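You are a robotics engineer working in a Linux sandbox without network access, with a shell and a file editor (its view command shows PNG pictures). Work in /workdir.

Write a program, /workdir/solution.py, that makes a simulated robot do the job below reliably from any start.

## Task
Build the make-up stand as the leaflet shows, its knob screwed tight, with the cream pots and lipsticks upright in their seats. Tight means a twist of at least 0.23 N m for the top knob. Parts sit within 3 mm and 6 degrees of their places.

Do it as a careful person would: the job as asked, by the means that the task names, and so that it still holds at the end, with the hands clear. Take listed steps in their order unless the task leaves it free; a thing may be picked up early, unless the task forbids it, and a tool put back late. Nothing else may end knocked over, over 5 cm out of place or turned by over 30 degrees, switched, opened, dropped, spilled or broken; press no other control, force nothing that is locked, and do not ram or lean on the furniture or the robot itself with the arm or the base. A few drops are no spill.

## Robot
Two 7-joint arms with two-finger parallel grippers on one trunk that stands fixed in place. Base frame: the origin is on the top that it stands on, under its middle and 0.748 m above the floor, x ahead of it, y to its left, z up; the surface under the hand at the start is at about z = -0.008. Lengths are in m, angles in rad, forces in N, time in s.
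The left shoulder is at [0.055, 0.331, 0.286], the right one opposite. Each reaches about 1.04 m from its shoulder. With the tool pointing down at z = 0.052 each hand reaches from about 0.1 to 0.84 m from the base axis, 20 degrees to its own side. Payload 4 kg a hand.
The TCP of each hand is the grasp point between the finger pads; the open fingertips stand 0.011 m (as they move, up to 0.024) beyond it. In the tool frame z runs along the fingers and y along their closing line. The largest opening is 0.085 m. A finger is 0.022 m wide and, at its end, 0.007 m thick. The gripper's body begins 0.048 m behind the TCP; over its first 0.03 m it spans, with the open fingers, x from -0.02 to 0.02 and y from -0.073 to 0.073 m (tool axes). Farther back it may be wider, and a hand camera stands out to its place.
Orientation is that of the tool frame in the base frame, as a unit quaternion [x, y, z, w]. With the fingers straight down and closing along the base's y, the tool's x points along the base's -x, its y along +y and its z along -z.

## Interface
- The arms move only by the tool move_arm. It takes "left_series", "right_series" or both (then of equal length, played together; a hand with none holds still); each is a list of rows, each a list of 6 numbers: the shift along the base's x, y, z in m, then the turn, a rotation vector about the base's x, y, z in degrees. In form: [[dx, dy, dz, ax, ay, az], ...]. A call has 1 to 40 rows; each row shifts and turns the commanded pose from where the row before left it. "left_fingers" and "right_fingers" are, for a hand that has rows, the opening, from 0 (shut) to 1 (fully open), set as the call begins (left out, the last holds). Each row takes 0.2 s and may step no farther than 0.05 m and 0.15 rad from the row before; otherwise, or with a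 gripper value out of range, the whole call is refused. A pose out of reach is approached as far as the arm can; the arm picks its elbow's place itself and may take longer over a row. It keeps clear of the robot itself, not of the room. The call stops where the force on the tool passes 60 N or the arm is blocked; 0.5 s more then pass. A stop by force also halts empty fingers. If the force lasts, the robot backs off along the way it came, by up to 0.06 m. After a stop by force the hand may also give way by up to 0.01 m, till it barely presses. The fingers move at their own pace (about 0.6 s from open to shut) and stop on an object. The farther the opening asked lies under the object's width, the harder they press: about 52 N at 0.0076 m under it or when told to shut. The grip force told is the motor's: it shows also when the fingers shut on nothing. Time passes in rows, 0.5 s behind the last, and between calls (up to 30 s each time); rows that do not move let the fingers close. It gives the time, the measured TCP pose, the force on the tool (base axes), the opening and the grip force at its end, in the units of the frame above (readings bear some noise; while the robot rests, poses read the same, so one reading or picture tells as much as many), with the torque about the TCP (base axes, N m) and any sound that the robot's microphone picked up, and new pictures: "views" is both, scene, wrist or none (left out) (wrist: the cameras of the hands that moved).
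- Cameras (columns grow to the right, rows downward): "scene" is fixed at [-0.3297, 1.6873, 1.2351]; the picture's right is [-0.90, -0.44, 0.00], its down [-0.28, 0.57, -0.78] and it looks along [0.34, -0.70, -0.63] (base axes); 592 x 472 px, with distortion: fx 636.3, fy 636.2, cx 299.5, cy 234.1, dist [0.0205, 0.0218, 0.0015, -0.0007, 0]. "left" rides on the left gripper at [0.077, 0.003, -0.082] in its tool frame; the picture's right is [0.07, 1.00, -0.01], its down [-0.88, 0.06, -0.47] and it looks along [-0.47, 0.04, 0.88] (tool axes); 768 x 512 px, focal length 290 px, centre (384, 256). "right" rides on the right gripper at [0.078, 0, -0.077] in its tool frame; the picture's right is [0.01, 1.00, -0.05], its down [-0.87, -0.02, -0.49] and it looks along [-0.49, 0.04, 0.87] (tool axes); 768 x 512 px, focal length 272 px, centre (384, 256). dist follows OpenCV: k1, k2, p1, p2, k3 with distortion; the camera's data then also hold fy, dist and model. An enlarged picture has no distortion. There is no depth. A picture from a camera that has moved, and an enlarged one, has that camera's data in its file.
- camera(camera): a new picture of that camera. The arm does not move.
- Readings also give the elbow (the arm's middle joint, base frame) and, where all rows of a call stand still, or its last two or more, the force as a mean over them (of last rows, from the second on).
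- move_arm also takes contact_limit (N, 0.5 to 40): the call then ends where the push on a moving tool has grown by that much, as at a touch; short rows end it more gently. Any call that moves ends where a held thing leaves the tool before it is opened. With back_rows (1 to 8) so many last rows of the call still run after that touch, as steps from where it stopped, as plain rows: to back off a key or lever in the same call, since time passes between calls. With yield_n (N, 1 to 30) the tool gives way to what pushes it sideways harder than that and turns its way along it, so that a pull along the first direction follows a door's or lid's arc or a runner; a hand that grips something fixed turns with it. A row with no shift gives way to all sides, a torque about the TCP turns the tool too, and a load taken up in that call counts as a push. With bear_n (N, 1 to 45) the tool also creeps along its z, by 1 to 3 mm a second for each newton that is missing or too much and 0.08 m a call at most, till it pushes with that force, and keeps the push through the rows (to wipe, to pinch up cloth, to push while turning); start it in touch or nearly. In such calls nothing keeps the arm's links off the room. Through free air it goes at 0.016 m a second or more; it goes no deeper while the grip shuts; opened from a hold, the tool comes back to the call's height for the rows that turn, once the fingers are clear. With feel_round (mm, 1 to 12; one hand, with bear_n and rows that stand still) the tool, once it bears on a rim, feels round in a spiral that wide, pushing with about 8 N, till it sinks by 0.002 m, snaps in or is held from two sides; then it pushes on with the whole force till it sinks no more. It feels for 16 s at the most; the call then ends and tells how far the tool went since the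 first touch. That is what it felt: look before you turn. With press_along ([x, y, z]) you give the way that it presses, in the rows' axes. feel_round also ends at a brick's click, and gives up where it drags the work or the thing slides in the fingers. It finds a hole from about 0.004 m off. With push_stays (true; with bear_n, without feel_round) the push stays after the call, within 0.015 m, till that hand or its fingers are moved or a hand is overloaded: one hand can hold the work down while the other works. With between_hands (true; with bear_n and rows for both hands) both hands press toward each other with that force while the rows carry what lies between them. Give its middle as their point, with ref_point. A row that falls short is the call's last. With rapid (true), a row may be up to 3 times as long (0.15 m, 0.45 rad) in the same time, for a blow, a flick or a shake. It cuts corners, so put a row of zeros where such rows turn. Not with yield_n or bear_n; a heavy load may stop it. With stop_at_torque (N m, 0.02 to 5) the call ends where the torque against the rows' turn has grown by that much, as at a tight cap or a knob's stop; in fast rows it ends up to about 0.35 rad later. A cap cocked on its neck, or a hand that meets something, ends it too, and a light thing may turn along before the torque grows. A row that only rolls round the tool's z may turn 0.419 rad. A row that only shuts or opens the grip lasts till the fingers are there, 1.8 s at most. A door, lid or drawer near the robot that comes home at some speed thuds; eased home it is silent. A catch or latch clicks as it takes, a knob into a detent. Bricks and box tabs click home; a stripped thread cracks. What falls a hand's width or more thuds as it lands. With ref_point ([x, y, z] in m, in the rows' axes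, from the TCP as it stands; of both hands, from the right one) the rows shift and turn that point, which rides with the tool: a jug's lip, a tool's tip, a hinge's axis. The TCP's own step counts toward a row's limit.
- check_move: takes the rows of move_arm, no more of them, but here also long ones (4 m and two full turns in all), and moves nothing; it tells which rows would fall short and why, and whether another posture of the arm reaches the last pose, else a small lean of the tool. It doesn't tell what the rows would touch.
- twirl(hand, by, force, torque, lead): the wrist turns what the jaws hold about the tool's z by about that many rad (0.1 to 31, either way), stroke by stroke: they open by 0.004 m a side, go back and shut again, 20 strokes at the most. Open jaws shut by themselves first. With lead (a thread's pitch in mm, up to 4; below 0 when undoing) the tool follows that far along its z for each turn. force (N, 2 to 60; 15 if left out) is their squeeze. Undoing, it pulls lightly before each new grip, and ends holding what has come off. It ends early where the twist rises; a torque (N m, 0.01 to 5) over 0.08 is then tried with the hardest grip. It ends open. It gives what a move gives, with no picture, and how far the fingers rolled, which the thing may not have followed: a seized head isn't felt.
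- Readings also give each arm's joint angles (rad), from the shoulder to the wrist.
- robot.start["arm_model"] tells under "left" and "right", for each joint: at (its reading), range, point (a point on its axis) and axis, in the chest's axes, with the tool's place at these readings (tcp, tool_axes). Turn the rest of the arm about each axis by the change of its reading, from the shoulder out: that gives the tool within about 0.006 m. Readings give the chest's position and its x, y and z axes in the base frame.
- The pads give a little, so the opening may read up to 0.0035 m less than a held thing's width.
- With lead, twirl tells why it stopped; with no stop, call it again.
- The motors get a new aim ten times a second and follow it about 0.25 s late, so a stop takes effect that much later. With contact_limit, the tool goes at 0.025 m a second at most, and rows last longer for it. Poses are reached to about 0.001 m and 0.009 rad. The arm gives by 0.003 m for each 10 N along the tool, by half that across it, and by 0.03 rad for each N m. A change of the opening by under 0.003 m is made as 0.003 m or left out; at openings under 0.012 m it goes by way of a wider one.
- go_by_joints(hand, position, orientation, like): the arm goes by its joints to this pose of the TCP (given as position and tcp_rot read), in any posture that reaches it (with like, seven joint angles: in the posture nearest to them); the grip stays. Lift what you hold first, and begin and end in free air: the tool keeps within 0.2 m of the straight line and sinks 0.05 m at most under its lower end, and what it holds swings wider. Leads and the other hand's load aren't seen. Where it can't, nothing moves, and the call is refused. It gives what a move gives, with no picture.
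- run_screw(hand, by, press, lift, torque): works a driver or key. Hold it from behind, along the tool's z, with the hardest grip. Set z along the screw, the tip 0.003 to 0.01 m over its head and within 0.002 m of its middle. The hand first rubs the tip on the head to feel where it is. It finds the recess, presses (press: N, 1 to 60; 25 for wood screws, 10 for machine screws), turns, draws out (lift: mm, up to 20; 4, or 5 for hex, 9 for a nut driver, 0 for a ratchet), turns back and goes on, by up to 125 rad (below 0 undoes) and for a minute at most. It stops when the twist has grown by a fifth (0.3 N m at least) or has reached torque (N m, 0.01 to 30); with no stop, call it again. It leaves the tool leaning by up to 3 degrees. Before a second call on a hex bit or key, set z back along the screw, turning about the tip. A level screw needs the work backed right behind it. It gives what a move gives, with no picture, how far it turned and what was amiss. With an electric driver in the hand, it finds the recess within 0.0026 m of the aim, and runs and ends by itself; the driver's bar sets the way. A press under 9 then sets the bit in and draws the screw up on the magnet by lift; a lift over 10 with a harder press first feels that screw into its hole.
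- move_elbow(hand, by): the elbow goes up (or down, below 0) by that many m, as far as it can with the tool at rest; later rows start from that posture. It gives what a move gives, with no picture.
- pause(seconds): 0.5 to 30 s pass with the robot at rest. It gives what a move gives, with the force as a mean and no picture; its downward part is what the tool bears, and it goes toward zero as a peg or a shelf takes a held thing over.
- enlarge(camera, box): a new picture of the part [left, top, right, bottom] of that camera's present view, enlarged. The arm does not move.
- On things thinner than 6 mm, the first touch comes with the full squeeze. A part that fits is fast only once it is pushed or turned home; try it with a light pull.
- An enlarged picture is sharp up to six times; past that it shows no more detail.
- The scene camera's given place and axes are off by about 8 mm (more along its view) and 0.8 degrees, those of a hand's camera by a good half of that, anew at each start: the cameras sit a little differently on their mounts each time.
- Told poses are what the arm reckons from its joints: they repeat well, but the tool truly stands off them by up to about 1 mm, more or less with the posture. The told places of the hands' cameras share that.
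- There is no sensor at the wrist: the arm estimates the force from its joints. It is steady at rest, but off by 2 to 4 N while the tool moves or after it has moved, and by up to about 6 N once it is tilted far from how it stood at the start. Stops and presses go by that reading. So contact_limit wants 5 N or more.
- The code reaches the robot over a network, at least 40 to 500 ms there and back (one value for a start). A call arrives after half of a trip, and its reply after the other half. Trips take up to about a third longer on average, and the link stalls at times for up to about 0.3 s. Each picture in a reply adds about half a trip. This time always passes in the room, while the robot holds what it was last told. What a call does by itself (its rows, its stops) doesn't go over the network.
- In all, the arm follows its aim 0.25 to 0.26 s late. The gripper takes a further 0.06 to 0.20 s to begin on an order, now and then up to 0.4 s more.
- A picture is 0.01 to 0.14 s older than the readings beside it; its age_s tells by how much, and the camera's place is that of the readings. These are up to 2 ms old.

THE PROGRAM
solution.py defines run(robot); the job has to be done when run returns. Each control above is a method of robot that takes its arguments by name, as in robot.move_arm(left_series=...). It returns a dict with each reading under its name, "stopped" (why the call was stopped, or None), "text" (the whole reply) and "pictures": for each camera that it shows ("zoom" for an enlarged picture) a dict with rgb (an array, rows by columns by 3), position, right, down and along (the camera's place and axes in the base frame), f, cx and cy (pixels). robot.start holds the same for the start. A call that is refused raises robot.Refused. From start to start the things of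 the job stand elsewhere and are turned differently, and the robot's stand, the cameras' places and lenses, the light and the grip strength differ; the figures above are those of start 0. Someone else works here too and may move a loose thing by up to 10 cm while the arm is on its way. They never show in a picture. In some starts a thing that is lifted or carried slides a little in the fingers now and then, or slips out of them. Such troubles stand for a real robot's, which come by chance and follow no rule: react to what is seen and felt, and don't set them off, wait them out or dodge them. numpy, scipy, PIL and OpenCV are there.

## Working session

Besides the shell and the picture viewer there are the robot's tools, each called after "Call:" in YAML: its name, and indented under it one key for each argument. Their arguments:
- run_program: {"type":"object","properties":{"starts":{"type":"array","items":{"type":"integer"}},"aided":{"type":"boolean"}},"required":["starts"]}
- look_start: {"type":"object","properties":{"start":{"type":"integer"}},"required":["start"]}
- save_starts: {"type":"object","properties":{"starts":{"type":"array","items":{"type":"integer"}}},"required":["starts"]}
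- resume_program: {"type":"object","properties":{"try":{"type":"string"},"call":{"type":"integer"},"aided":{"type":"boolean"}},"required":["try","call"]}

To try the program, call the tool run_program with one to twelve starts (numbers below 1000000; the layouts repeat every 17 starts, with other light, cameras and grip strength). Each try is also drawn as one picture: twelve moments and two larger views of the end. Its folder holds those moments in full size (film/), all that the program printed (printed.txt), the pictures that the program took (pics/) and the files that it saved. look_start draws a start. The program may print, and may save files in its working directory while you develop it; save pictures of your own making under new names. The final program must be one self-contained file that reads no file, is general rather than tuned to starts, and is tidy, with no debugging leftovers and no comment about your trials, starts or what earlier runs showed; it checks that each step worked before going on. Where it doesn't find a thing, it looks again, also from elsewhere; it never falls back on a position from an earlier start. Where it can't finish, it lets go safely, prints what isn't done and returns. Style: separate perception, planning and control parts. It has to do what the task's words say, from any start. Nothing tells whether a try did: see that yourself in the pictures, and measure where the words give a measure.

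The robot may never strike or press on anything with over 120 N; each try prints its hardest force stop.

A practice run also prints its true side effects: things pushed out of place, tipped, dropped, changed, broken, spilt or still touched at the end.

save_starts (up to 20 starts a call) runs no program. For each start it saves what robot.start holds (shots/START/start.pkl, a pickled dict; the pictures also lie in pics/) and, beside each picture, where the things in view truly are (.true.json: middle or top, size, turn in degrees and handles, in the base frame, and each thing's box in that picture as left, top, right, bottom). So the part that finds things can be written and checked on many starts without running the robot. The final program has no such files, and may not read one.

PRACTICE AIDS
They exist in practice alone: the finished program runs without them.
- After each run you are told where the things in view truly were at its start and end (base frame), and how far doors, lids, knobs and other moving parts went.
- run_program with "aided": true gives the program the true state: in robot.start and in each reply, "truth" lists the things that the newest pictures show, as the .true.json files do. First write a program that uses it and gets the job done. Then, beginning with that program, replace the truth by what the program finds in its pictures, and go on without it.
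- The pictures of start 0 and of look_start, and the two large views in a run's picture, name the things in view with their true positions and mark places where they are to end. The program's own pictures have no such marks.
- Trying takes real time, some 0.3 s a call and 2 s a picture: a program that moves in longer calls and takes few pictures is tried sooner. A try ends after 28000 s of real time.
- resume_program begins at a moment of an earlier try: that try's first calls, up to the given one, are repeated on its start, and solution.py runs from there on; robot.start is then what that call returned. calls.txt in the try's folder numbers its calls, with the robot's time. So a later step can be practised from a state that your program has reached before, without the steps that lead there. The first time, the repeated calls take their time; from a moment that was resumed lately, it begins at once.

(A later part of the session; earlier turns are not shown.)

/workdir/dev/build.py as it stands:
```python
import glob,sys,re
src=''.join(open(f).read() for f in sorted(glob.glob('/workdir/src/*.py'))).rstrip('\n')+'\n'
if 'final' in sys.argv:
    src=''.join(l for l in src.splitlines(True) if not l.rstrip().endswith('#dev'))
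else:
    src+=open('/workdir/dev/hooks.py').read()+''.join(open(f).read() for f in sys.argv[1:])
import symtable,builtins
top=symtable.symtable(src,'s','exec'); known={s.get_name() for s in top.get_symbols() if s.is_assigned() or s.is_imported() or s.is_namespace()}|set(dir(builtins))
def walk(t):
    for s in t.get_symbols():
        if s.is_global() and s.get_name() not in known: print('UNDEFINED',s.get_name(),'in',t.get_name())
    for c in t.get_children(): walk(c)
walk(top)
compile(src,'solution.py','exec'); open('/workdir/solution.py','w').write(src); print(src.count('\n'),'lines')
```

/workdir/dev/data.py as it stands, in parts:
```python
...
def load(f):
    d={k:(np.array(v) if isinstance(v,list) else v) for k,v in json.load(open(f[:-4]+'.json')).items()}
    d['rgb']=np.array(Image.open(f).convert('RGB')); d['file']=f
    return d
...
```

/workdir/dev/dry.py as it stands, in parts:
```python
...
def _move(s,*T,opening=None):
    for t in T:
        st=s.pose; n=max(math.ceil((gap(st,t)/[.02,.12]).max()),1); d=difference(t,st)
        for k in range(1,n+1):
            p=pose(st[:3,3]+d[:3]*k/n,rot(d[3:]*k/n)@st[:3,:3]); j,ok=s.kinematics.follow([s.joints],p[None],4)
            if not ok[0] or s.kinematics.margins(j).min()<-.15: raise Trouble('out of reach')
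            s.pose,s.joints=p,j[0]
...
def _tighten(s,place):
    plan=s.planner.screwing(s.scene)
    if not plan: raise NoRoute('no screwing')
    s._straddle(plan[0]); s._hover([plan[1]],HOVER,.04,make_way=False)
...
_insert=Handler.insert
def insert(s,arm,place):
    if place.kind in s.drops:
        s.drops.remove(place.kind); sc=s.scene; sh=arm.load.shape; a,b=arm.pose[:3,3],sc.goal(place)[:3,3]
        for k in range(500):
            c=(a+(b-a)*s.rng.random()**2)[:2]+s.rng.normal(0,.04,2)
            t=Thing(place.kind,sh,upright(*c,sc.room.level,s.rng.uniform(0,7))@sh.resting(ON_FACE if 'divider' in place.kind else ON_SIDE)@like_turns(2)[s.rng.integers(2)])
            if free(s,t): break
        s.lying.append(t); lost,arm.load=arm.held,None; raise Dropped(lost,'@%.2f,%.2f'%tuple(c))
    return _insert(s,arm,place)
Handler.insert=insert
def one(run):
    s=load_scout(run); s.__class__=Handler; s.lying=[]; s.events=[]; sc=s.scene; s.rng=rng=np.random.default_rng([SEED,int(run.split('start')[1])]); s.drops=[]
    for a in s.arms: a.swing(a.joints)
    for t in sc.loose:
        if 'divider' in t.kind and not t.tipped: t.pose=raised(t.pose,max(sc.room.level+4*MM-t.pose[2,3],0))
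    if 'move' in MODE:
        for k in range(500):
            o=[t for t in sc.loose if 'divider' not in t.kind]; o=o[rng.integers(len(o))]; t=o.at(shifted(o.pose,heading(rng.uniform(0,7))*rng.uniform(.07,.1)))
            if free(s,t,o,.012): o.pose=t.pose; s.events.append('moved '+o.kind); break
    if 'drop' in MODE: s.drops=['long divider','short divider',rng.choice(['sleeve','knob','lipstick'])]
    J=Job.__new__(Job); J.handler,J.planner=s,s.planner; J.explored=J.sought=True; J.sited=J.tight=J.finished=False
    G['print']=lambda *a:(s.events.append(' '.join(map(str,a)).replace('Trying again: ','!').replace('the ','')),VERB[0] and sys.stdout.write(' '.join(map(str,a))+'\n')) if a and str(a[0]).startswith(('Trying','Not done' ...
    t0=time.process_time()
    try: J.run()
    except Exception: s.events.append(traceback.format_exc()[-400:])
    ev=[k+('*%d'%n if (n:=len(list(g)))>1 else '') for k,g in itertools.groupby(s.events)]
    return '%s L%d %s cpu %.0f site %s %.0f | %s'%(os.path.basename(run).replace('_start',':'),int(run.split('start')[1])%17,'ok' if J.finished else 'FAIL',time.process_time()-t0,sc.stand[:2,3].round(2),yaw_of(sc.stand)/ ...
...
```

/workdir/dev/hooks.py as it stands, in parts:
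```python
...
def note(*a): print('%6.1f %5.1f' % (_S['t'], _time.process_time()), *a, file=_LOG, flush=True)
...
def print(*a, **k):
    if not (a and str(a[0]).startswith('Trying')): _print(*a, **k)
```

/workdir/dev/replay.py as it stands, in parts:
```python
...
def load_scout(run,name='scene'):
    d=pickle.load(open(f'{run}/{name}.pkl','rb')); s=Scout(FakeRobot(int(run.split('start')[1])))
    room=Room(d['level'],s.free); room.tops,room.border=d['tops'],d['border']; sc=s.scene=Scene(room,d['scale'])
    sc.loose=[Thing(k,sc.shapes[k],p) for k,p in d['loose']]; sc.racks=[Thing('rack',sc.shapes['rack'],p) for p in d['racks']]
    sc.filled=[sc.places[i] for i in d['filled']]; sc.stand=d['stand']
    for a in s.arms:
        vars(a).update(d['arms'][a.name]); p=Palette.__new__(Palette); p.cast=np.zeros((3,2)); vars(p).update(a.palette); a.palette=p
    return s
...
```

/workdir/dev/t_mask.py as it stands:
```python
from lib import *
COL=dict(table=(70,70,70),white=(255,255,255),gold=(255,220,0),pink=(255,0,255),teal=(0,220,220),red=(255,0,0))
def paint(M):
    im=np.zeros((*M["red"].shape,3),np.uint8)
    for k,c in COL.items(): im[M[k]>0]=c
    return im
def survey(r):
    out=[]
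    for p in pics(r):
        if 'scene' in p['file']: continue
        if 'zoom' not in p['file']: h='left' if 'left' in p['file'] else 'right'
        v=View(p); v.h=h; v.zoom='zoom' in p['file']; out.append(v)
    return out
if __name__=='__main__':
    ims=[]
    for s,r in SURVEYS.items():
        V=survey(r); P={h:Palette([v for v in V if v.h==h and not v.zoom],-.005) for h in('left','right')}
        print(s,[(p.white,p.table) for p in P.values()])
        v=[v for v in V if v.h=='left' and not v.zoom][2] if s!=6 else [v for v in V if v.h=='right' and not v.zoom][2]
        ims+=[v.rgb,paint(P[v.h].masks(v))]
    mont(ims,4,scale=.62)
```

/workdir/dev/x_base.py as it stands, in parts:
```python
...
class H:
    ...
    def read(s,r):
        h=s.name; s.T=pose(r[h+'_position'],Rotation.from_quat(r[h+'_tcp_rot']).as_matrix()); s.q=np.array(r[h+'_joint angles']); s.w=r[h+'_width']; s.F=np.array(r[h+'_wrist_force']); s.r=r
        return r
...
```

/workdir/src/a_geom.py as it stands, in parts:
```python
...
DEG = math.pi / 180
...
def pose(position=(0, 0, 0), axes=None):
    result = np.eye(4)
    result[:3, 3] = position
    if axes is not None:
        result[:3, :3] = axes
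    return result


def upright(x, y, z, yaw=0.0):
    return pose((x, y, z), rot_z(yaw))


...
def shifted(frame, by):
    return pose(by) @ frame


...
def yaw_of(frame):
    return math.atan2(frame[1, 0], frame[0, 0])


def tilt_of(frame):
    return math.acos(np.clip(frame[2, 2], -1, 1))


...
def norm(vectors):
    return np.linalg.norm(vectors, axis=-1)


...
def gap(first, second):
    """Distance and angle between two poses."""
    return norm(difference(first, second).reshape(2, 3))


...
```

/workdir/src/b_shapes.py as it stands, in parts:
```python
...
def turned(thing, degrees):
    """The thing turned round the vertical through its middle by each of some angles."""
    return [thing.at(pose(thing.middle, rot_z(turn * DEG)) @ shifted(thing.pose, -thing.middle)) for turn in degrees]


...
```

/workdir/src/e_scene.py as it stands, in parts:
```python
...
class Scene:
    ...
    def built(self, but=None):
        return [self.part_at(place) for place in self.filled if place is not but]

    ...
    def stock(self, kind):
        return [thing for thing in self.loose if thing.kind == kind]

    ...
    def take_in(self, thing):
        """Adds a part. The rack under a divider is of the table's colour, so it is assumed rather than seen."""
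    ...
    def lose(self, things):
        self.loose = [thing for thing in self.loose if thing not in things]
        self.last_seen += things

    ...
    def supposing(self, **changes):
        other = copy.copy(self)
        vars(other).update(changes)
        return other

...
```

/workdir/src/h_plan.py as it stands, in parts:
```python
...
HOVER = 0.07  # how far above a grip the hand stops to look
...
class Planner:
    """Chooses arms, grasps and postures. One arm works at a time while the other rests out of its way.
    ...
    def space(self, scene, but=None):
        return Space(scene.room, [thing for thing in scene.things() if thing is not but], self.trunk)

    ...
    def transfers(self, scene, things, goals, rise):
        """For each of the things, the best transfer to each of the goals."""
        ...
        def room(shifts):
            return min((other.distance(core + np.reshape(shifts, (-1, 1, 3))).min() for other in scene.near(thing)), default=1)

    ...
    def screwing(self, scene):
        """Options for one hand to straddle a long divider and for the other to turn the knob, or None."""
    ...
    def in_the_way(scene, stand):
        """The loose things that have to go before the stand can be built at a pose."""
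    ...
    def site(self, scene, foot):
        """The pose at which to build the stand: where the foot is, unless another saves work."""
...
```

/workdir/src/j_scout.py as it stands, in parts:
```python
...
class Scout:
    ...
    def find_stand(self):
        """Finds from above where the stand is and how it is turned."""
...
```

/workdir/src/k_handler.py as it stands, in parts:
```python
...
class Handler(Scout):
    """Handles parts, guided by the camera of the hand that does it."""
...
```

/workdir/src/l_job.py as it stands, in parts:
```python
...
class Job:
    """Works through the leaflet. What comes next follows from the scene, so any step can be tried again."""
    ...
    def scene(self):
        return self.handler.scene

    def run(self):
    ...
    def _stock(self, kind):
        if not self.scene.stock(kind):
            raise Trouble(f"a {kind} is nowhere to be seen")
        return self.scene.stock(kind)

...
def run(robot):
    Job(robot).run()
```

```bash
cd /workdir/dev; cp -r ../src /tmp/src_058; cat > /tmp/e.py <<'E'
import sys; sys.path.insert(0,'/workdir/dev'); from ed import sub
sub('h_plan',
("""        space, choices = self.space(scene.supposing(filled=[place for place in scene.filled if not place.proud])), []
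        for turner""","""        space, choices = self.space(scene.supposing(filled=[place for place in scene.filled if not place.proud])), []
        leans = np.radians(range(24, 76, 3) if self.variety else range(40, 71, 10))
        for turner"""),
("for lean in np.radians([40, 50, 60, 70])])","for lean in leans])"))
E
python /tmp/e.py; cat > tmp.py <<'E'
from replay import *
from multiprocessing import Pool
s=load_scout('/workdir/runs/'+sys.argv[1]); sc=s.scene; P=s.planner
full=sc.supposing(loose=sc.stock('lipstick'),filled=sc.places[:17])
def f(x,y,yaw):
    for v,c in ((0,'#'),(1,'+')):
        P.variety=v
        if P.screwing(full.supposing(stand=upright(x,y,sc.room.level,yaw*DEG),loose=[])): return c
    return '.'
def row(x): return '%.2f '%x+' '.join(''.join(f(x,y,yaw) for yaw in range(0,90,6)) for y in np.arange(.16,-.2,-.06))+'\n'
with Pool(2) as p:
    for r in p.map(row,(.42,.36,.3,.26,.22,.19)): sys.stdout.write(r)
sys.stdout.write('%s\n'%sc.unit)
E
time python tmp.py 056_start65; time python tmp.py 056_start93; sed -n '/def roll/,/def inch_round/p;/def ease_round/,/^$/p' ../src/i_arm.py
```

```text
0.42 ############### ############### ######+++++#### ####+++++++#### #####++++###### ###############
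0.36 ############### ########+++++## ######++++++### ######+++++#### ############### ###############
0.30 #########++++## ########+++##++ ######+++++##++ #######+++##### ############### ###############
0.26 ##########+#### ########+##+++# +#######+###+++ +#######+#####+ +#############+ ###############
0.22 +############## ##########++### ###########++++ ++###########++ +############++ ###############
0.19 #+############# ############### ############+## +###########+++ ++###########++ +#############+
0.0009247368339647024
0.42 #######+++..+## #####+......+## ####++++++++### ............... ............... ...............
0.36 #####++++++#### ###+.....++#### ###++++++++#### ............... ............... ...............
0.30 ####+++++###### ##+++++++###### ####+++++###### ............... ............... ...............
0.26 ###++++######## ###++++######## +############## ......######### ............... ...............
0.22 ###++########## ############### +++###########+ ......########. .......+++..... ...............
0.19 ############### ############### .#############. ......#######.. .......+......+ ..++++.........
0.0009484905329226781
    def roll(self, angle, step, sink=0.0, **limits):
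        """Turns the upright tool clockwise, as seen from above, by step in each row."""
        count = max(math.ceil(abs(angle) / step - 1e-6), 1)
        self._rows([np.array([0, 0, -sink, 0, 0, -angle]) / count] * count, **limits)

    def ease_round(self, angle, lift):
    def ease_round(self, angle, lift):
        """Turns the upright tool anticlockwise, a little lifted, so smoothly that nothing slides on what it holds."""
        """Turns the upright tool anticlockwise, a little lifted, so smoothly that nothing slides on what it holds."""
        phase = np.linspace(0, math.pi, 41)
        phase = np.linspace(0, math.pi, 41)
        way = np.outer(np.minimum(6 * np.sin(phase), 1), [0, 0, lift, 0, 0, 0]) - np.outer(np.cos(phase), [0, 0, 0, 0, 0, angle / 2])
        way = np.outer(np.minimum(6 * np.sin(phase), 1), [0, 0, lift, 0, 0, 0]) - np.outer(np.cos(phase), [0, 0, 0, 0, 0, angle / 2])
        self._rows(np.diff(way, axis=0))
        self._rows(np.diff(way, axis=0))


    def room_to_roll(self):
        """How far the wrist can still turn the upright tool clockwise."""
        low, high = self.kinematics.limits[6]
        return self.joints[6] - low if self.kinematics.forward(self.joints[None])[2][0, 6, 2] > 0 else high - self.joints[6]

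    def inch_round(self):
real	0m33.493s
user	1m5.796s
sys	0m0.172s

real	0m33.564s
user	1m4.633s
sys	0m0.091s
```

```bash
cd /workdir; for d in runs/056_* runs/045_* runs/041_*; do echo -n "$(basename $d) "; grep -m1 -A14 "SITE" $d/log.txt | grep -E "SITE|FIT.*(post|foot)" | cut -c14- | tr '\n' '|' | cut -c1-250; echo; done
```

```text
056_start236 SITE [ 0.305 -0.056 -0.008] 2.9927254481802636|

056_start241 SITE [ 0.28   0.08  -0.009] 0.0|FIT 015 find foot q 0.96 w 0.88 n 499 [ 0.5  0.3 -0.3  0.   0.  -5. ]|FIT 016 find foot q 0.97 w 0.91 n 500 [-0.2  0.2 -0.3  0.  -0.  -2. ]|

056_start52 SITE [ 0.325 -0.04  -0.001] 2.968802052546078|

056_start65 SITE [ 0.255 -0.137 -0.002] 3.0184055429245866|FIT 015 stand foot q 0.95 w 0.93 n 348 [ 0.2 -0.5 -0.6  0.1  0.2 -0. ]|FIT 016 stand post q 0.97 w 0.94 n 111 [  0.4  -0.3   0.    0.    0.  -11.7]|

056_start68 SITE [ 0.258  0.446 -0.008] 2.9645260333893493|

056_start92 SITE [ 0.431  0.1   -0.006] -2.8008747490490626|

056_start93 SITE [ 0.412  0.388 -0.007] -2.5428201628726534|FIT 026 stand foot q 0.88 w 0.82 n 376 [ 0.3  0.1 -0.2  0.  -0.  -0. ]|FIT 027 stand post q 0.84 w 0.75 n 148 [-0.1 -0.   0.  -0.   0.  29.1]|

045_start68 SITE [ 0.258  0.446 -0.008] -2.980046816075092|

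045_start74 SITE [ 0.313 -0.162 -0.006] 1.982660843270236|FIT 015 stand foot q 0.93 w 0.88 n 374 [-0.3  0.1 -0.3 -0.1 -0.1  0. ]|FIT 016 stand post q 0.97 w 0.92 n 121 [-0.1  0.1  0.  -0.  -0.  30.3]|

045_start77 SITE [ 0.329  0.122 -0.011] -2.677849099903407|FIT 015 stand foot q 0.94 w 0.91 n 351 [ 0.5 -0.5 -0.9  0.1  0.1  0. ]|FIT 016 stand post q 0.98 w 0.96 n 110 [ 0.2 -0.1  0.   0.   0.  32.7]|

045_start81 SITE [ 0.358 -0.028 -0.008] -2.9301510574942102|FIT 015 stand foot q 0.98 w 0.97 n 405 [-0.1 -0.6  0.5  0.2  0.   0. ]|FIT 016 stand post q 0.97 w 0.95 n 130 [-0.  -0.6  0.   0.   0.  14.7]|

045_start84 SITE [ 0.333  0.456 -0.007] 1.41901038226248|

045_start85 SITE [ 0.257  0.445 -0.009] -3.0035513336219735|

045_start93 SITE [ 0.411  0.388 -0.007] -1.0360629453648027|FIT 015 stand foot q 0.96 w 0.95 n 375 [ 1.1 -0.   0.1  0.  -0.1 -0. ]|FIT 016 stand post q 0.84 w 0.72 n 150 [-0.2  0.1  0.   0.  -0.  29. ]|

041_start49 SITE [ 0.305 -0.057 -0.008] -1.6411044230773872|FIT 015 stand foot q 0.94 w 0.91 n 356 [ 0.4  0.4 -0.1 -0.  -0.  -0. ]|FIT 016 stand post q 0.96 w 0.92 n 116 [-0.1  0.1  0.  -0.  -0.  -9.5]|

041_start51 SITE [ 0.258  0.446 -0.009] 1.5961083222999168|

041_start52 SITE [ 0.3    0.    -0.001] 0.7853981633974484|

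041_start57 SITE [ 0.313 -0.162 -0.006] -2.461605357952738|FIT 016 stand foot q 0.93 w 0.89 n 373 [-0.6  0.5  0.2 -0.1  0.1 -0. ]|FIT 017 stand post q 0.95 w 0.88 n 118 [ 0.3  0.2  0.  -0.   0.  30.1]|

041_start58 SITE [ 0.38   0.    -0.005] 0.0|

041_start59 SITE [ 0.4    0.32  -0.007] 0.0|FIT 015 find foot q 0.96 w 0.95 n 380 [ -0.4   0.    0.3   0.2   0.2 -18.2]|FIT 016 find foot q 0.95 w 0.90 n 378 [ 0.4 -0.2 -0.1  0.2  0.1 -0.6]|

041_start60 SITE [ 0.329  0.122 -0.01 ] 2.0411211731243215|FIT 016 stand foot q 0.94 w 0.91 n 354 [ 0.2  0.  -0.3  0.1  0.1  0. ]|FIT 017 stand post q 0.98 w 0.96 n 113 [ 0.2 -0.3  0.   0.   0.  32.7]|
```

```bash
cd /workdir/dev; cat > /tmp/e.py <<'E'
import sys; sys.path.insert(0,'/workdir/dev'); from ed import sub
sub('h_plan',
("""        leans = np.radians(range(24, 76, 3) if self.variety else range(40, 71, 10))
""",""),
("for lean in leans])\n            holder","for lean in np.radians(leans)])\n            holder"),
('''    def screwing(self, scene):
        """Options for one hand to straddle a long divider and for the other to turn the knob, or None."""''',
'''    def screwing(self, scene, leans=(40, 50, 60, 70)):
        """Options for one hand to straddle a long divider at one of the leans and for the other to turn the knob, or None."""'''))
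sub('k_handler',
("""        scene, plan = self.scene, self.planner.screwing(self.scene)
""","""        scene = self.scene
        plan = self.planner.screwing(scene) or self.planner.screwing(scene, range(24, 76, 3))
"""))
sub('l_job',
('''    def _prepare_site(self):''','''    def _begin_stand(self):
        """Takes the foot for the stand's first part, and sees from close by where it is and how its post is turned."""
        scene, foot = self.scene, self._stock("foot")[0]
        scene.lose([foot])
        scene.stand = upright(*foot.pose[:2, 3], scene.room.level, yaw_of(foot.pose))
        scene.filled, scene.stand_sure = scene.places[:1], False
        self.handler.find_stand()

    def _choose_site(self):
        scene = self.scene
        if not scene.filled:
            with contextlib.suppress(NoRoute):
                self._begin_stand()
        foot, scene.filled = scene.built()[0], []
        scene.take_in(foot)
        scene.stand, self.sited = self.planner.site(scene, foot), True
        note("SITE", scene.stand[:3, 3], yaw_of(scene.stand) / DEG, "foot", foot.pose[:3, 3], yaw_of(foot.pose) / DEG)  #dev

    def _prepare_site(self):'''),
('''            scene.stand, self.sited = self.planner.site(scene, self._stock("foot")[0]), True
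            note("SITE", scene.stand[:3, 3], yaw_of(scene.stand))  #dev
''','''            self._choose_site()
'''),
('''            foot = self._stock("foot")[0]
            if foot.pose is not scene.stand:
                self.sited = False
                self._move(self.planner.transfers(scene, [foot], [scene.stand], HOVER)[0][0], scene.stand)
            scene.lose(scene.stock("foot"))
            scene.filled.append(scene.places[0])
            self.sited = True
            self.handler.find_stand()
''','''            foot, site, self.sited = self._stock("foot")[0], scene.stand, False
            if foot.pose is not site:
                self._move(self.planner.transfers(scene, [foot], [site], HOVER)[0][0], site)
            self._begin_stand()
            self.sited = gap(site, scene.stand)[0] < 0.01
'''))
E
python /tmp/e.py; cat data.py | head -30; grep -n "def explain" -A14 ../src/d_find.py
```

```text
import json,glob,os,numpy as np
from PIL import Image
def load(f):
    d={k:(np.array(v) if isinstance(v,list) else v) for k,v in json.load(open(f[:-4]+'.json')).items()}
    d['rgb']=np.array(Image.open(f).convert('RGB')); d['file']=f
    return d
def pics(run,pat='*'):
    return [load(f) for f in sorted(glob.glob(f'{run}/pics/{pat}.png'),key=lambda f:int(os.path.basename(f).split('_')[0]))]
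def truth(s):
    return json.load(open(f'/workdir/shots/{s%17}/pics/000_scene.true.json'))['things']
def proj(p,X):
    d=np.asarray(X)-p['position']; z=d@p['along']
    return np.stack([p['cx']+p['f']*(d@p['right'])/z,p['cy']+p['f']*(d@p['down'])/z],-1)
373:    def explain(self, corners):
374-        """Takes a known thing out of the unknown."""
375-        fill(self.tops, (corners[:, :2] - self.CORNER) / self.STEP, 0, rim=2)
376-        self.changes += 1
377-
378-    def was_empty_at(self, point):
379-        cell = np.clip((point[:2] - self.CORNER) / self.STEP, 0, np.subtract(self.CELLS, 1)).round().astype(int)
380-        return self.level + self.tops[tuple(cell)] < point[2] + 0.01
381-
382-    def vantage_points(self, things):
383-        """Spots beyond what seems tall next to the things, from above which it may prove to be low."""
384-        tall = cv2.morphologyEx(np.uint8(self.heights() > 0.15), cv2.MORPH_OPEN, np.ones((2, 2), np.uint8))
385-        tall = np.argwhere(tall) * self.STEP + self.CORNER
386-        for thing in things:
387-            ways = tall - thing.middle[:2]
```

```bash
cd /workdir/dev; python - <<'E'
import json,glob
for n in range(17):
    ys=[]
    for f in glob.glob(f'/workdir/shots/{n}/pics/*.true.json'):
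        for t in json.load(open(f))['things']:
            if 'foot' in t['name']: ys.append({k:v for k,v in t.items() if k in('middle','turn','turn_deg','turned')} )
    print(n,ys[:1], list(t.keys()) if n==0 else '')
E
```

```text
0 [{}] ['name', 'centre', 'size', 'yaw', 'tilt', 'foot_top_z']
1 [{}] 
2 [{}] 
3 [{}] 
4 [{}] 
5 [{}] 
6 [{}] 
7 [{}] 
8 [{}] 
9 [{}] 
10 [{}] 
11 [{}] 
12 [{}] 
13 [{}] 
14 [{}] 
15 [{}] 
16 [{}] 
```

```bash
cd /workdir/dev; python - <<'E'
s=open('dry.py').read()
s=s.replace("""    if 'move' in MODE:""","""    tf=[t for f in glob.glob('/workdir/shots/%d/pics/*.true.json'%(int(run.split('start')[1])%17)) for t in json.load(open(f))['things'] if 'foot' in t['name']][0]
    for t in sc.stock('foot'): t.pose=upright(*t.pose[:3,3],(tf['yaw']+rng.normal(0,1))*DEG); s.events.append('foot@%s %.0f'%(t.pose[:2,3].round(2),tf['yaw']%90))
    if 'move' in MODE:""",1)
s=s.replace("plan=s.planner.screwing(s.scene)\n","plan=s.planner.screwing(s.scene) or s.events.append('steep') or s.planner.screwing(s.scene,range(24,76,3))\n")
s=s.replace("""    return _insert(s,arm,place)""","""    if place.kind=='large tier': s.scene.stand=s.scene.stand@upright(*s.rng.normal(0,.003,2),0,s.rng.uniform(-7,3)*DEG)
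    return _insert(s,arm,place)""")
open('dry.py','w').write(s)
E
time python dry.py plain 1 2>&1 | sort -k2,2V | cut -c1-200
```

```text
Still running in the background as job /tmp/bash_jobs.1000/aabbf63c760a (pid 800).
```

```bash
cat /tmp/bash_jobs.1000/aabbf63c760a/stdout | sed 's/cpu [0-9]* //; s/  */ /g' | cut -c1-150; cat /tmp/bash_jobs.1000/aabbf63c760a/stderr
```

```text
024:204 L0 ok site [0.26 0.44] 84 | foot@[0.26 0.45] 0 down:pot turn-180 turn90
026:221 L0 ok site [0.26 0.44] 87 | foot@[0.26 0.44] 0 down:pot turn-180 turn90
041:51 L0 ok site [0.26 0.45] 86 | foot@[0.26 0.45] 0 down:pot turn-180 turn90
045:85 L0 ok site [0.26 0.45] 2 | foot@[0.26 0.45] 0 down:pot turn-90
056:68 L0 ok site [0.25 0.45] 86 | foot@[0.26 0.45] 0 down:pot turn-180 turn90
024:205 L1 ok site [ 0.33 -0.04] 81 | foot@[ 0.32 -0.04] 82 down:sleev down:pot
032:35 L1 ok site [ 0.33 -0.04] 81 | foot@[ 0.32 -0.04] 82 down:sleev down:pot turn90
044:69 L1 ok site [ 0.32 -0.04] 79 | foot@[ 0.32 -0.04] 82 down:sleev down:pot turn90
056:52 L1 ok site [ 0.32 -0.03] 82 | foot@[ 0.32 -0.04] 82 down:sleev down:pot turn90
024:206 L2 ok site [0.23 0.12] 69 | foot@[0.23 0.12] 70 turn90
027:2 L2 ok site [0.23 0.12] 65 | foot@[0.23 0.11] 70 turn90
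030:19 L2 ok site [0.23 0.12] 66 | foot@[0.23 0.11] 70 turn90
033:36 L2 ok site [0.22 0.12] 71 | foot@[0.23 0.11] 70 turn90
040:53 L2 ok site [0.23 0.11] 71 | foot@[0.23 0.11] 70 turn90
055:70 L2 ok site [0.23 0.11] 67 | foot@[0.23 0.11] 70 turn90
024:207 L3 ok site [0.28 0.08] 2 | foot@[0.26 0.11] 74 down:foot
027:3 L3 ok site [0.28 0.08] 2 | foot@[0.26 0.11] 74 down:foot
030:20 L3 ok site [0.26 0.06] 48 | foot@[0.26 0.11] 74 down:foot
033:37 L3 ok site [0.26 0.06] 39 | foot@[0.26 0.11] 74 down:foot steep
040:54 L3 ok site [0.26 0.07] 44 | foot@[0.26 0.11] 74 down:foot
044:71 L3 ok site [0.25 0.06] 39 | foot@[0.26 0.11] 74 down:foot
056:241 L3 ok site [0.28 0.08] 1 | foot@[0.26 0.11] 74 down:foot
024:208 L4 ok site [ 0.31 -0.01] 12 | foot@[ 0.31 -0.01] 17
027:4 L4 ok site [ 0.31 -0.01] 15 | foot@[ 0.31 -0.01] 17
031:21 L4 ok site [ 0.3 -0.01] 15 | foot@[ 0.31 -0.01] 17
033:38 L4 ok site [ 0.31 -0.01] 20 | foot@[ 0.31 -0.01] 17
040:55 L4 ok site [ 0.31 -0.02] 11 | foot@[ 0.31 -0.01] 17
024:209 L5 ok site [0.37 0.15] 24 | foot@[0.37 0.16] 28 down:pot
027:5 L5 ok site [0.38 0.15] 25 | foot@[0.37 0.16] 28 down:pot turn-90
031:22 L5 ok site [0.37 0.16] 27 | foot@[0.37 0.16] 28 down:pot turn-90 turn90
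033:39 L5 ok site [0.37 0.16] 29 | foot@[0.38 0.16] 28 down:pot turn90
040:56 L5 ok site [0.37 0.16] 25 | foot@[0.37 0.16] 28 down:pot turn-90 turn90
042:73 L5 ok site [0.37 0.15] 25 | foot@[0.37 0.16] 28 down:pot
055:90 L5 ok site [0.37 0.16] 30 | foot@[0.37 0.16] 28 down:pot turn-90 turn90
026:227 L6 ok site [ 0.31 -0.16] 35 | foot@[ 0.31 -0.16] 30 down:long
031:23 L6 ok site [ 0.31 -0.16] 23 | foot@[ 0.31 -0.16] 30
033:40 L6 ok site [ 0.31 -0.16] 26 | foot@[ 0.31 -0.16] 30
041:57 L6 ok site [ 0.31 -0.16] 29 | foot@[ 0.31 -0.16] 30
045:74 L6 ok site [ 0.31 -0.16] 24 | foot@[ 0.31 -0.16] 30
024:211 L7 ok site [0.43 0.1 ] 11 | foot@[0.43 0.1 ] 17 down:sleev down:lipst turn-90 turn90
032:24 L7 ok site [0.43 0.1 ] 15 | foot@[0.43 0.1 ] 17 down:sleev down:lipst turn-90*2
033:41 L7 ok site [0.44 0.1 ] 18 | foot@[0.43 0.1 ] 17 down:sleev down:lipst turn-90*2
041:58 L7 ok site [0.43 0.1 ] 13 | foot@[0.43 0.1 ] 17 down:sleev down:lipst turn-90*2
044:75 L7 ok site [0.43 0.1 ] 9 | foot@[0.43 0.1 ] 17 down:sleev down:lipst turn-90 turn90
056:92 L7 ok site [0.43 0.09] 18 | foot@[0.43 0.1 ] 17 down:sleev down:lipst turn-90*2
026:212 L8 ok site [0.41 0.39] 29 | foot@[0.41 0.39] 29 down:lipst turn-90*2
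032:25 L8 ok site [0.41 0.39] 22 | foot@[0.41 0.39] 29 down:lipst turn90*2
034:42 L8 ok site [0.41 0.38] 25 | foot@[0.41 0.39] 29 down:lipst turn90 turn-90
036:229 L8 ok site [0.41 0.39] 22 | foot@[0.41 0.39] 29 down:lipst turn90 turn-90
041:59 L8 ok site [0.41 0.39] 26 | foot@[0.41 0.39] 29 down:lipst turn90*2
042:76 L8 ok site [0.41 0.39] 31 | foot@[0.41 0.39] 29 down:lipst turn90*2
056:93 L8 ok site [0.42 0.39] 22 | foot@[0.41 0.39] 29 down:lipst turn90 turn-90
026:213 L9 ok site [0.33 0.12] 36 | foot@[0.33 0.12] 32
033:26 L9 ok site [0.33 0.12] 26 | foot@[0.33 0.12] 32
034:43 L9 ok site [0.33 0.12] 27 | foot@[0.33 0.12] 32
036:230 L9 ok site [0.33 0.13] 29 | foot@[0.33 0.12] 32
041:60 L9 ok site [0.32 0.13] 31 | foot@[0.33 0.12] 32
055:77 L9 ok site [0.32 0.13] 34 | foot@[0.33 0.12] 32
026:214 L10 ok site [0.29 0.11] 15 | foot@[0.29 0.11] 15
027:10 L10 ok site [0.29 0.11] 12 | foot@[0.29 0.11] 15
030:27 L10 ok site [0.29 0.11] 9 | foot@[0.29 0.11] 15
034:44 L10 ok site [0.29 0.12] 18 | foot@[0.29 0.12] 15
040:61 L10 ok site [0.29 0.11] 15 | foot@[0.29 0.12] 15
026:215 L11 ok site [ 0.29 -0.04] 61 | foot@[ 0.29 -0.04] 63
027:11 L11 ok site [ 0.28 -0.03] 63 | foot@[ 0.29 -0.04] 63
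030:28 L11 ok site [ 0.29 -0.04] 64 | foot@[ 0.29 -0.04] 63
034:45 L11 ok site [ 0.29 -0.04] 65 | foot@[ 0.29 -0.04] 63
040:62 L11 ok site [ 0.29 -0.03] 67 | foot@[ 0.29 -0.04] 63
026:216 L12 ok site [0.26 0.01] 41 | foot@[ 0.24 -0.01] 9 down:foot
034:46 L12 ok site [ 0.25 -0. ] 40 | foot@[ 0.24 -0.01] 9 down:foot
044:63 L12 ok site [ 0.24 -0.01] 3 | foot@[ 0.24 -0.01] 9 down:long*2 steep
024:200 L13 ok site [ 0.36 -0.03] 13 | foot@[ 0.36 -0.03] 15
026:217 L13 ok site [ 0.36 -0.03] 7 | foot@[ 0.36 -0.03] 15 turn-90
032:30 L13 ok site [ 0.35 -0.03] 11 | foot@[ 0.36 -0.03] 15 turn-90
034:47 L13 ok site [ 0.36 -0.03] 7 | foot@[ 0.36 -0.03] 15 turn-90
043:64 L13 ok site [ 0.36 -0.03] 15 | foot@[ 0.36 -0.03] 15 turn-90
045:81 L13 ok site [ 0.36 -0.03] 13 | foot@[ 0.36 -0.03] 15 turn-90
026:218 L14 ok site [ 0.26 -0.14] 77 | foot@[ 0.26 -0.14] 78
032:31 L14 ok site [ 0.26 -0.14] 71 | foot@[ 0.26 -0.14] 78
034:48 L14 ok site [ 0.25 -0.14] 72 | foot@[ 0.26 -0.14] 78
056:65 L14 ok site [ 0.26 -0.14] 74 | foot@[ 0.26 -0.14] 78
024:202 L15 ok site [ 0.31 -0.06] 79 | foot@[ 0.31 -0.06] 80 down:pot
026:219 L15 ok site [ 0.3 -0.05] 79 | foot@[ 0.3 -0.06] 80 down:pot
032:32 L15 ok site [ 0.31 -0.06] 81 | foot@[ 0.31 -0.06] 80 down:pot
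041:49 L15 ok site [ 0.3 -0.06] 76 | foot@[ 0.31 -0.06] 80
056:236 L15 ok site [ 0.3 -0.06] 81 | foot@[ 0.31 -0.06] 80 down:pot
024:203 L16 ok site [0.33 0.46] 88 | foot@[0.33 0.46] 88 down:lipst turn-90
026:220 L16 ok site [0.34 0.45] 82 | foot@[0.33 0.45] 88 down:lipst turn-90
043:67 L16 ok site [0.33 0.45] 83 | foot@[0.33 0.46] 88 down:lipst turn-90*2
045:84 L16 ok site [0.33 0.46] 84 | foot@[0.33 0.46] 88 down:lipst turn-90

real	14m51.132s
user	29m5.649s
sys	0m5.708s
```

```bash
cd /workdir; cat dev/x_job.py; cat dev/ev.sh; cat > dev/x_steep.py <<'E'
_screwing0, _site0, _tighten0, _choose0 = Planner.screwing, Planner.site, Handler.tighten, Job._choose_site
def _tighten(self, place):
    def steep(s, scene, leans=None):
        for L in ((24, 27), (30, 33), (36, 39), range(24, 76, 3)):
            if plan := _screwing0(s, scene, L):
                note("STEEP", 180 - tilt_of(plan[0].tool) / DEG); return plan
    Planner.screwing = steep
    try: return _tighten0(self, place)
    finally: Planner.screwing = _screwing0
Handler.tighten = _tighten
def _site(self, scene, foot):
    if norm(foot.pose[:2, 3] - [.256, -.138]) < .02: return upright(.19, -.082, scene.room.level, 78 * DEG)
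    return _site0(self, scene, foot)
Planner.site = _site
def _choose(self):
    _choose0(self); foot = self.scene.stock("foot")[0]
    if foot.pose is self.scene.stand and not _S.get('faked') and not self.planner.in_the_way(self.scene, shifted(foot.pose, [.015, 0, 0])):
        _S['faked'] = True; foot.pose = self.scene.stand = shifted(foot.pose, [.015, 0, 0]); note("FAKED")
Job._choose_site = _choose
E
echo "MOST=40" > /tmp/cfg.py; python dev/build.py /tmp/cfg.py dev/x_job.py dev/x_steep.py
```

```text
import json as _json
def _spy(robot):
    cam = robot.camera; out = open('truth.jsonl', 'w')
    class R:
        def __getattr__(s, k): return getattr(robot, k)
        def camera(s, camera):
            r = cam(camera=camera)
            if r.get('truth'): print(_json.dumps([_S['t'], r['truth']]), file=out, flush=True)
            return r
    return R()
def _final(robot, j):
    h = j.handler
    with contextlib.suppress(Trouble):
        top = apply(h.scene.stand, UP * 0.1)
        for arm in h.arms:
            h.go(h.planner.looks(h.planner.space(h.scene), top, [50, 40], [0.3], [arm]), LOOKING_WIDTH)
            arm.wide_view(); v = arm.look(np.vstack([t.corners for t in h.scene.built()]))
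            cv2.imwrite('final_%s.jpg' % arm.name, v.rgb[..., ::-1])
def run(robot):
    Job.PATIENCE = globals().get('MOST', 20)
    robot = _spy(robot); j = Job(robot)
    try: j.run()
    except Exception as e: note('CRASH', __import__('traceback').format_exc()); print('CRASH', repr(e)[:100])
    finally: keep('end', j.handler); print('t %.0f cpu %.0f rss %d' % (_S['t'], _time.process_time(), __import__('resource').getrusage(0).ru_maxrss>>10)); note('END', j.finished)
    if j.finished and j.tight: _final(robot, j)
for d in runs/$1_start*; do echo -n "== ${d##*start}: "; grep -a "TROUBLE\|HAND OVER\|SHOVE\|SET DOWN\|END\|TURN\|QUARTER\|TIGHT " $d/log.txt | awk '{$2="";print}' | awk '!s[$1 $2]++' | cut -c1-70 | sed 's/TROUBLE the /!/; s/TROUBLE /!/; s/slipped out of the fingers/slip/; s/\.0 [0-9.]*$//; s/^\([0-9]*\)\.[0-9] /\1/; /SET DOWN\|HAND OVER\|SHOVE/s/ \[.*//' | tr '\n' ';'; echo; done
3068 lines
```

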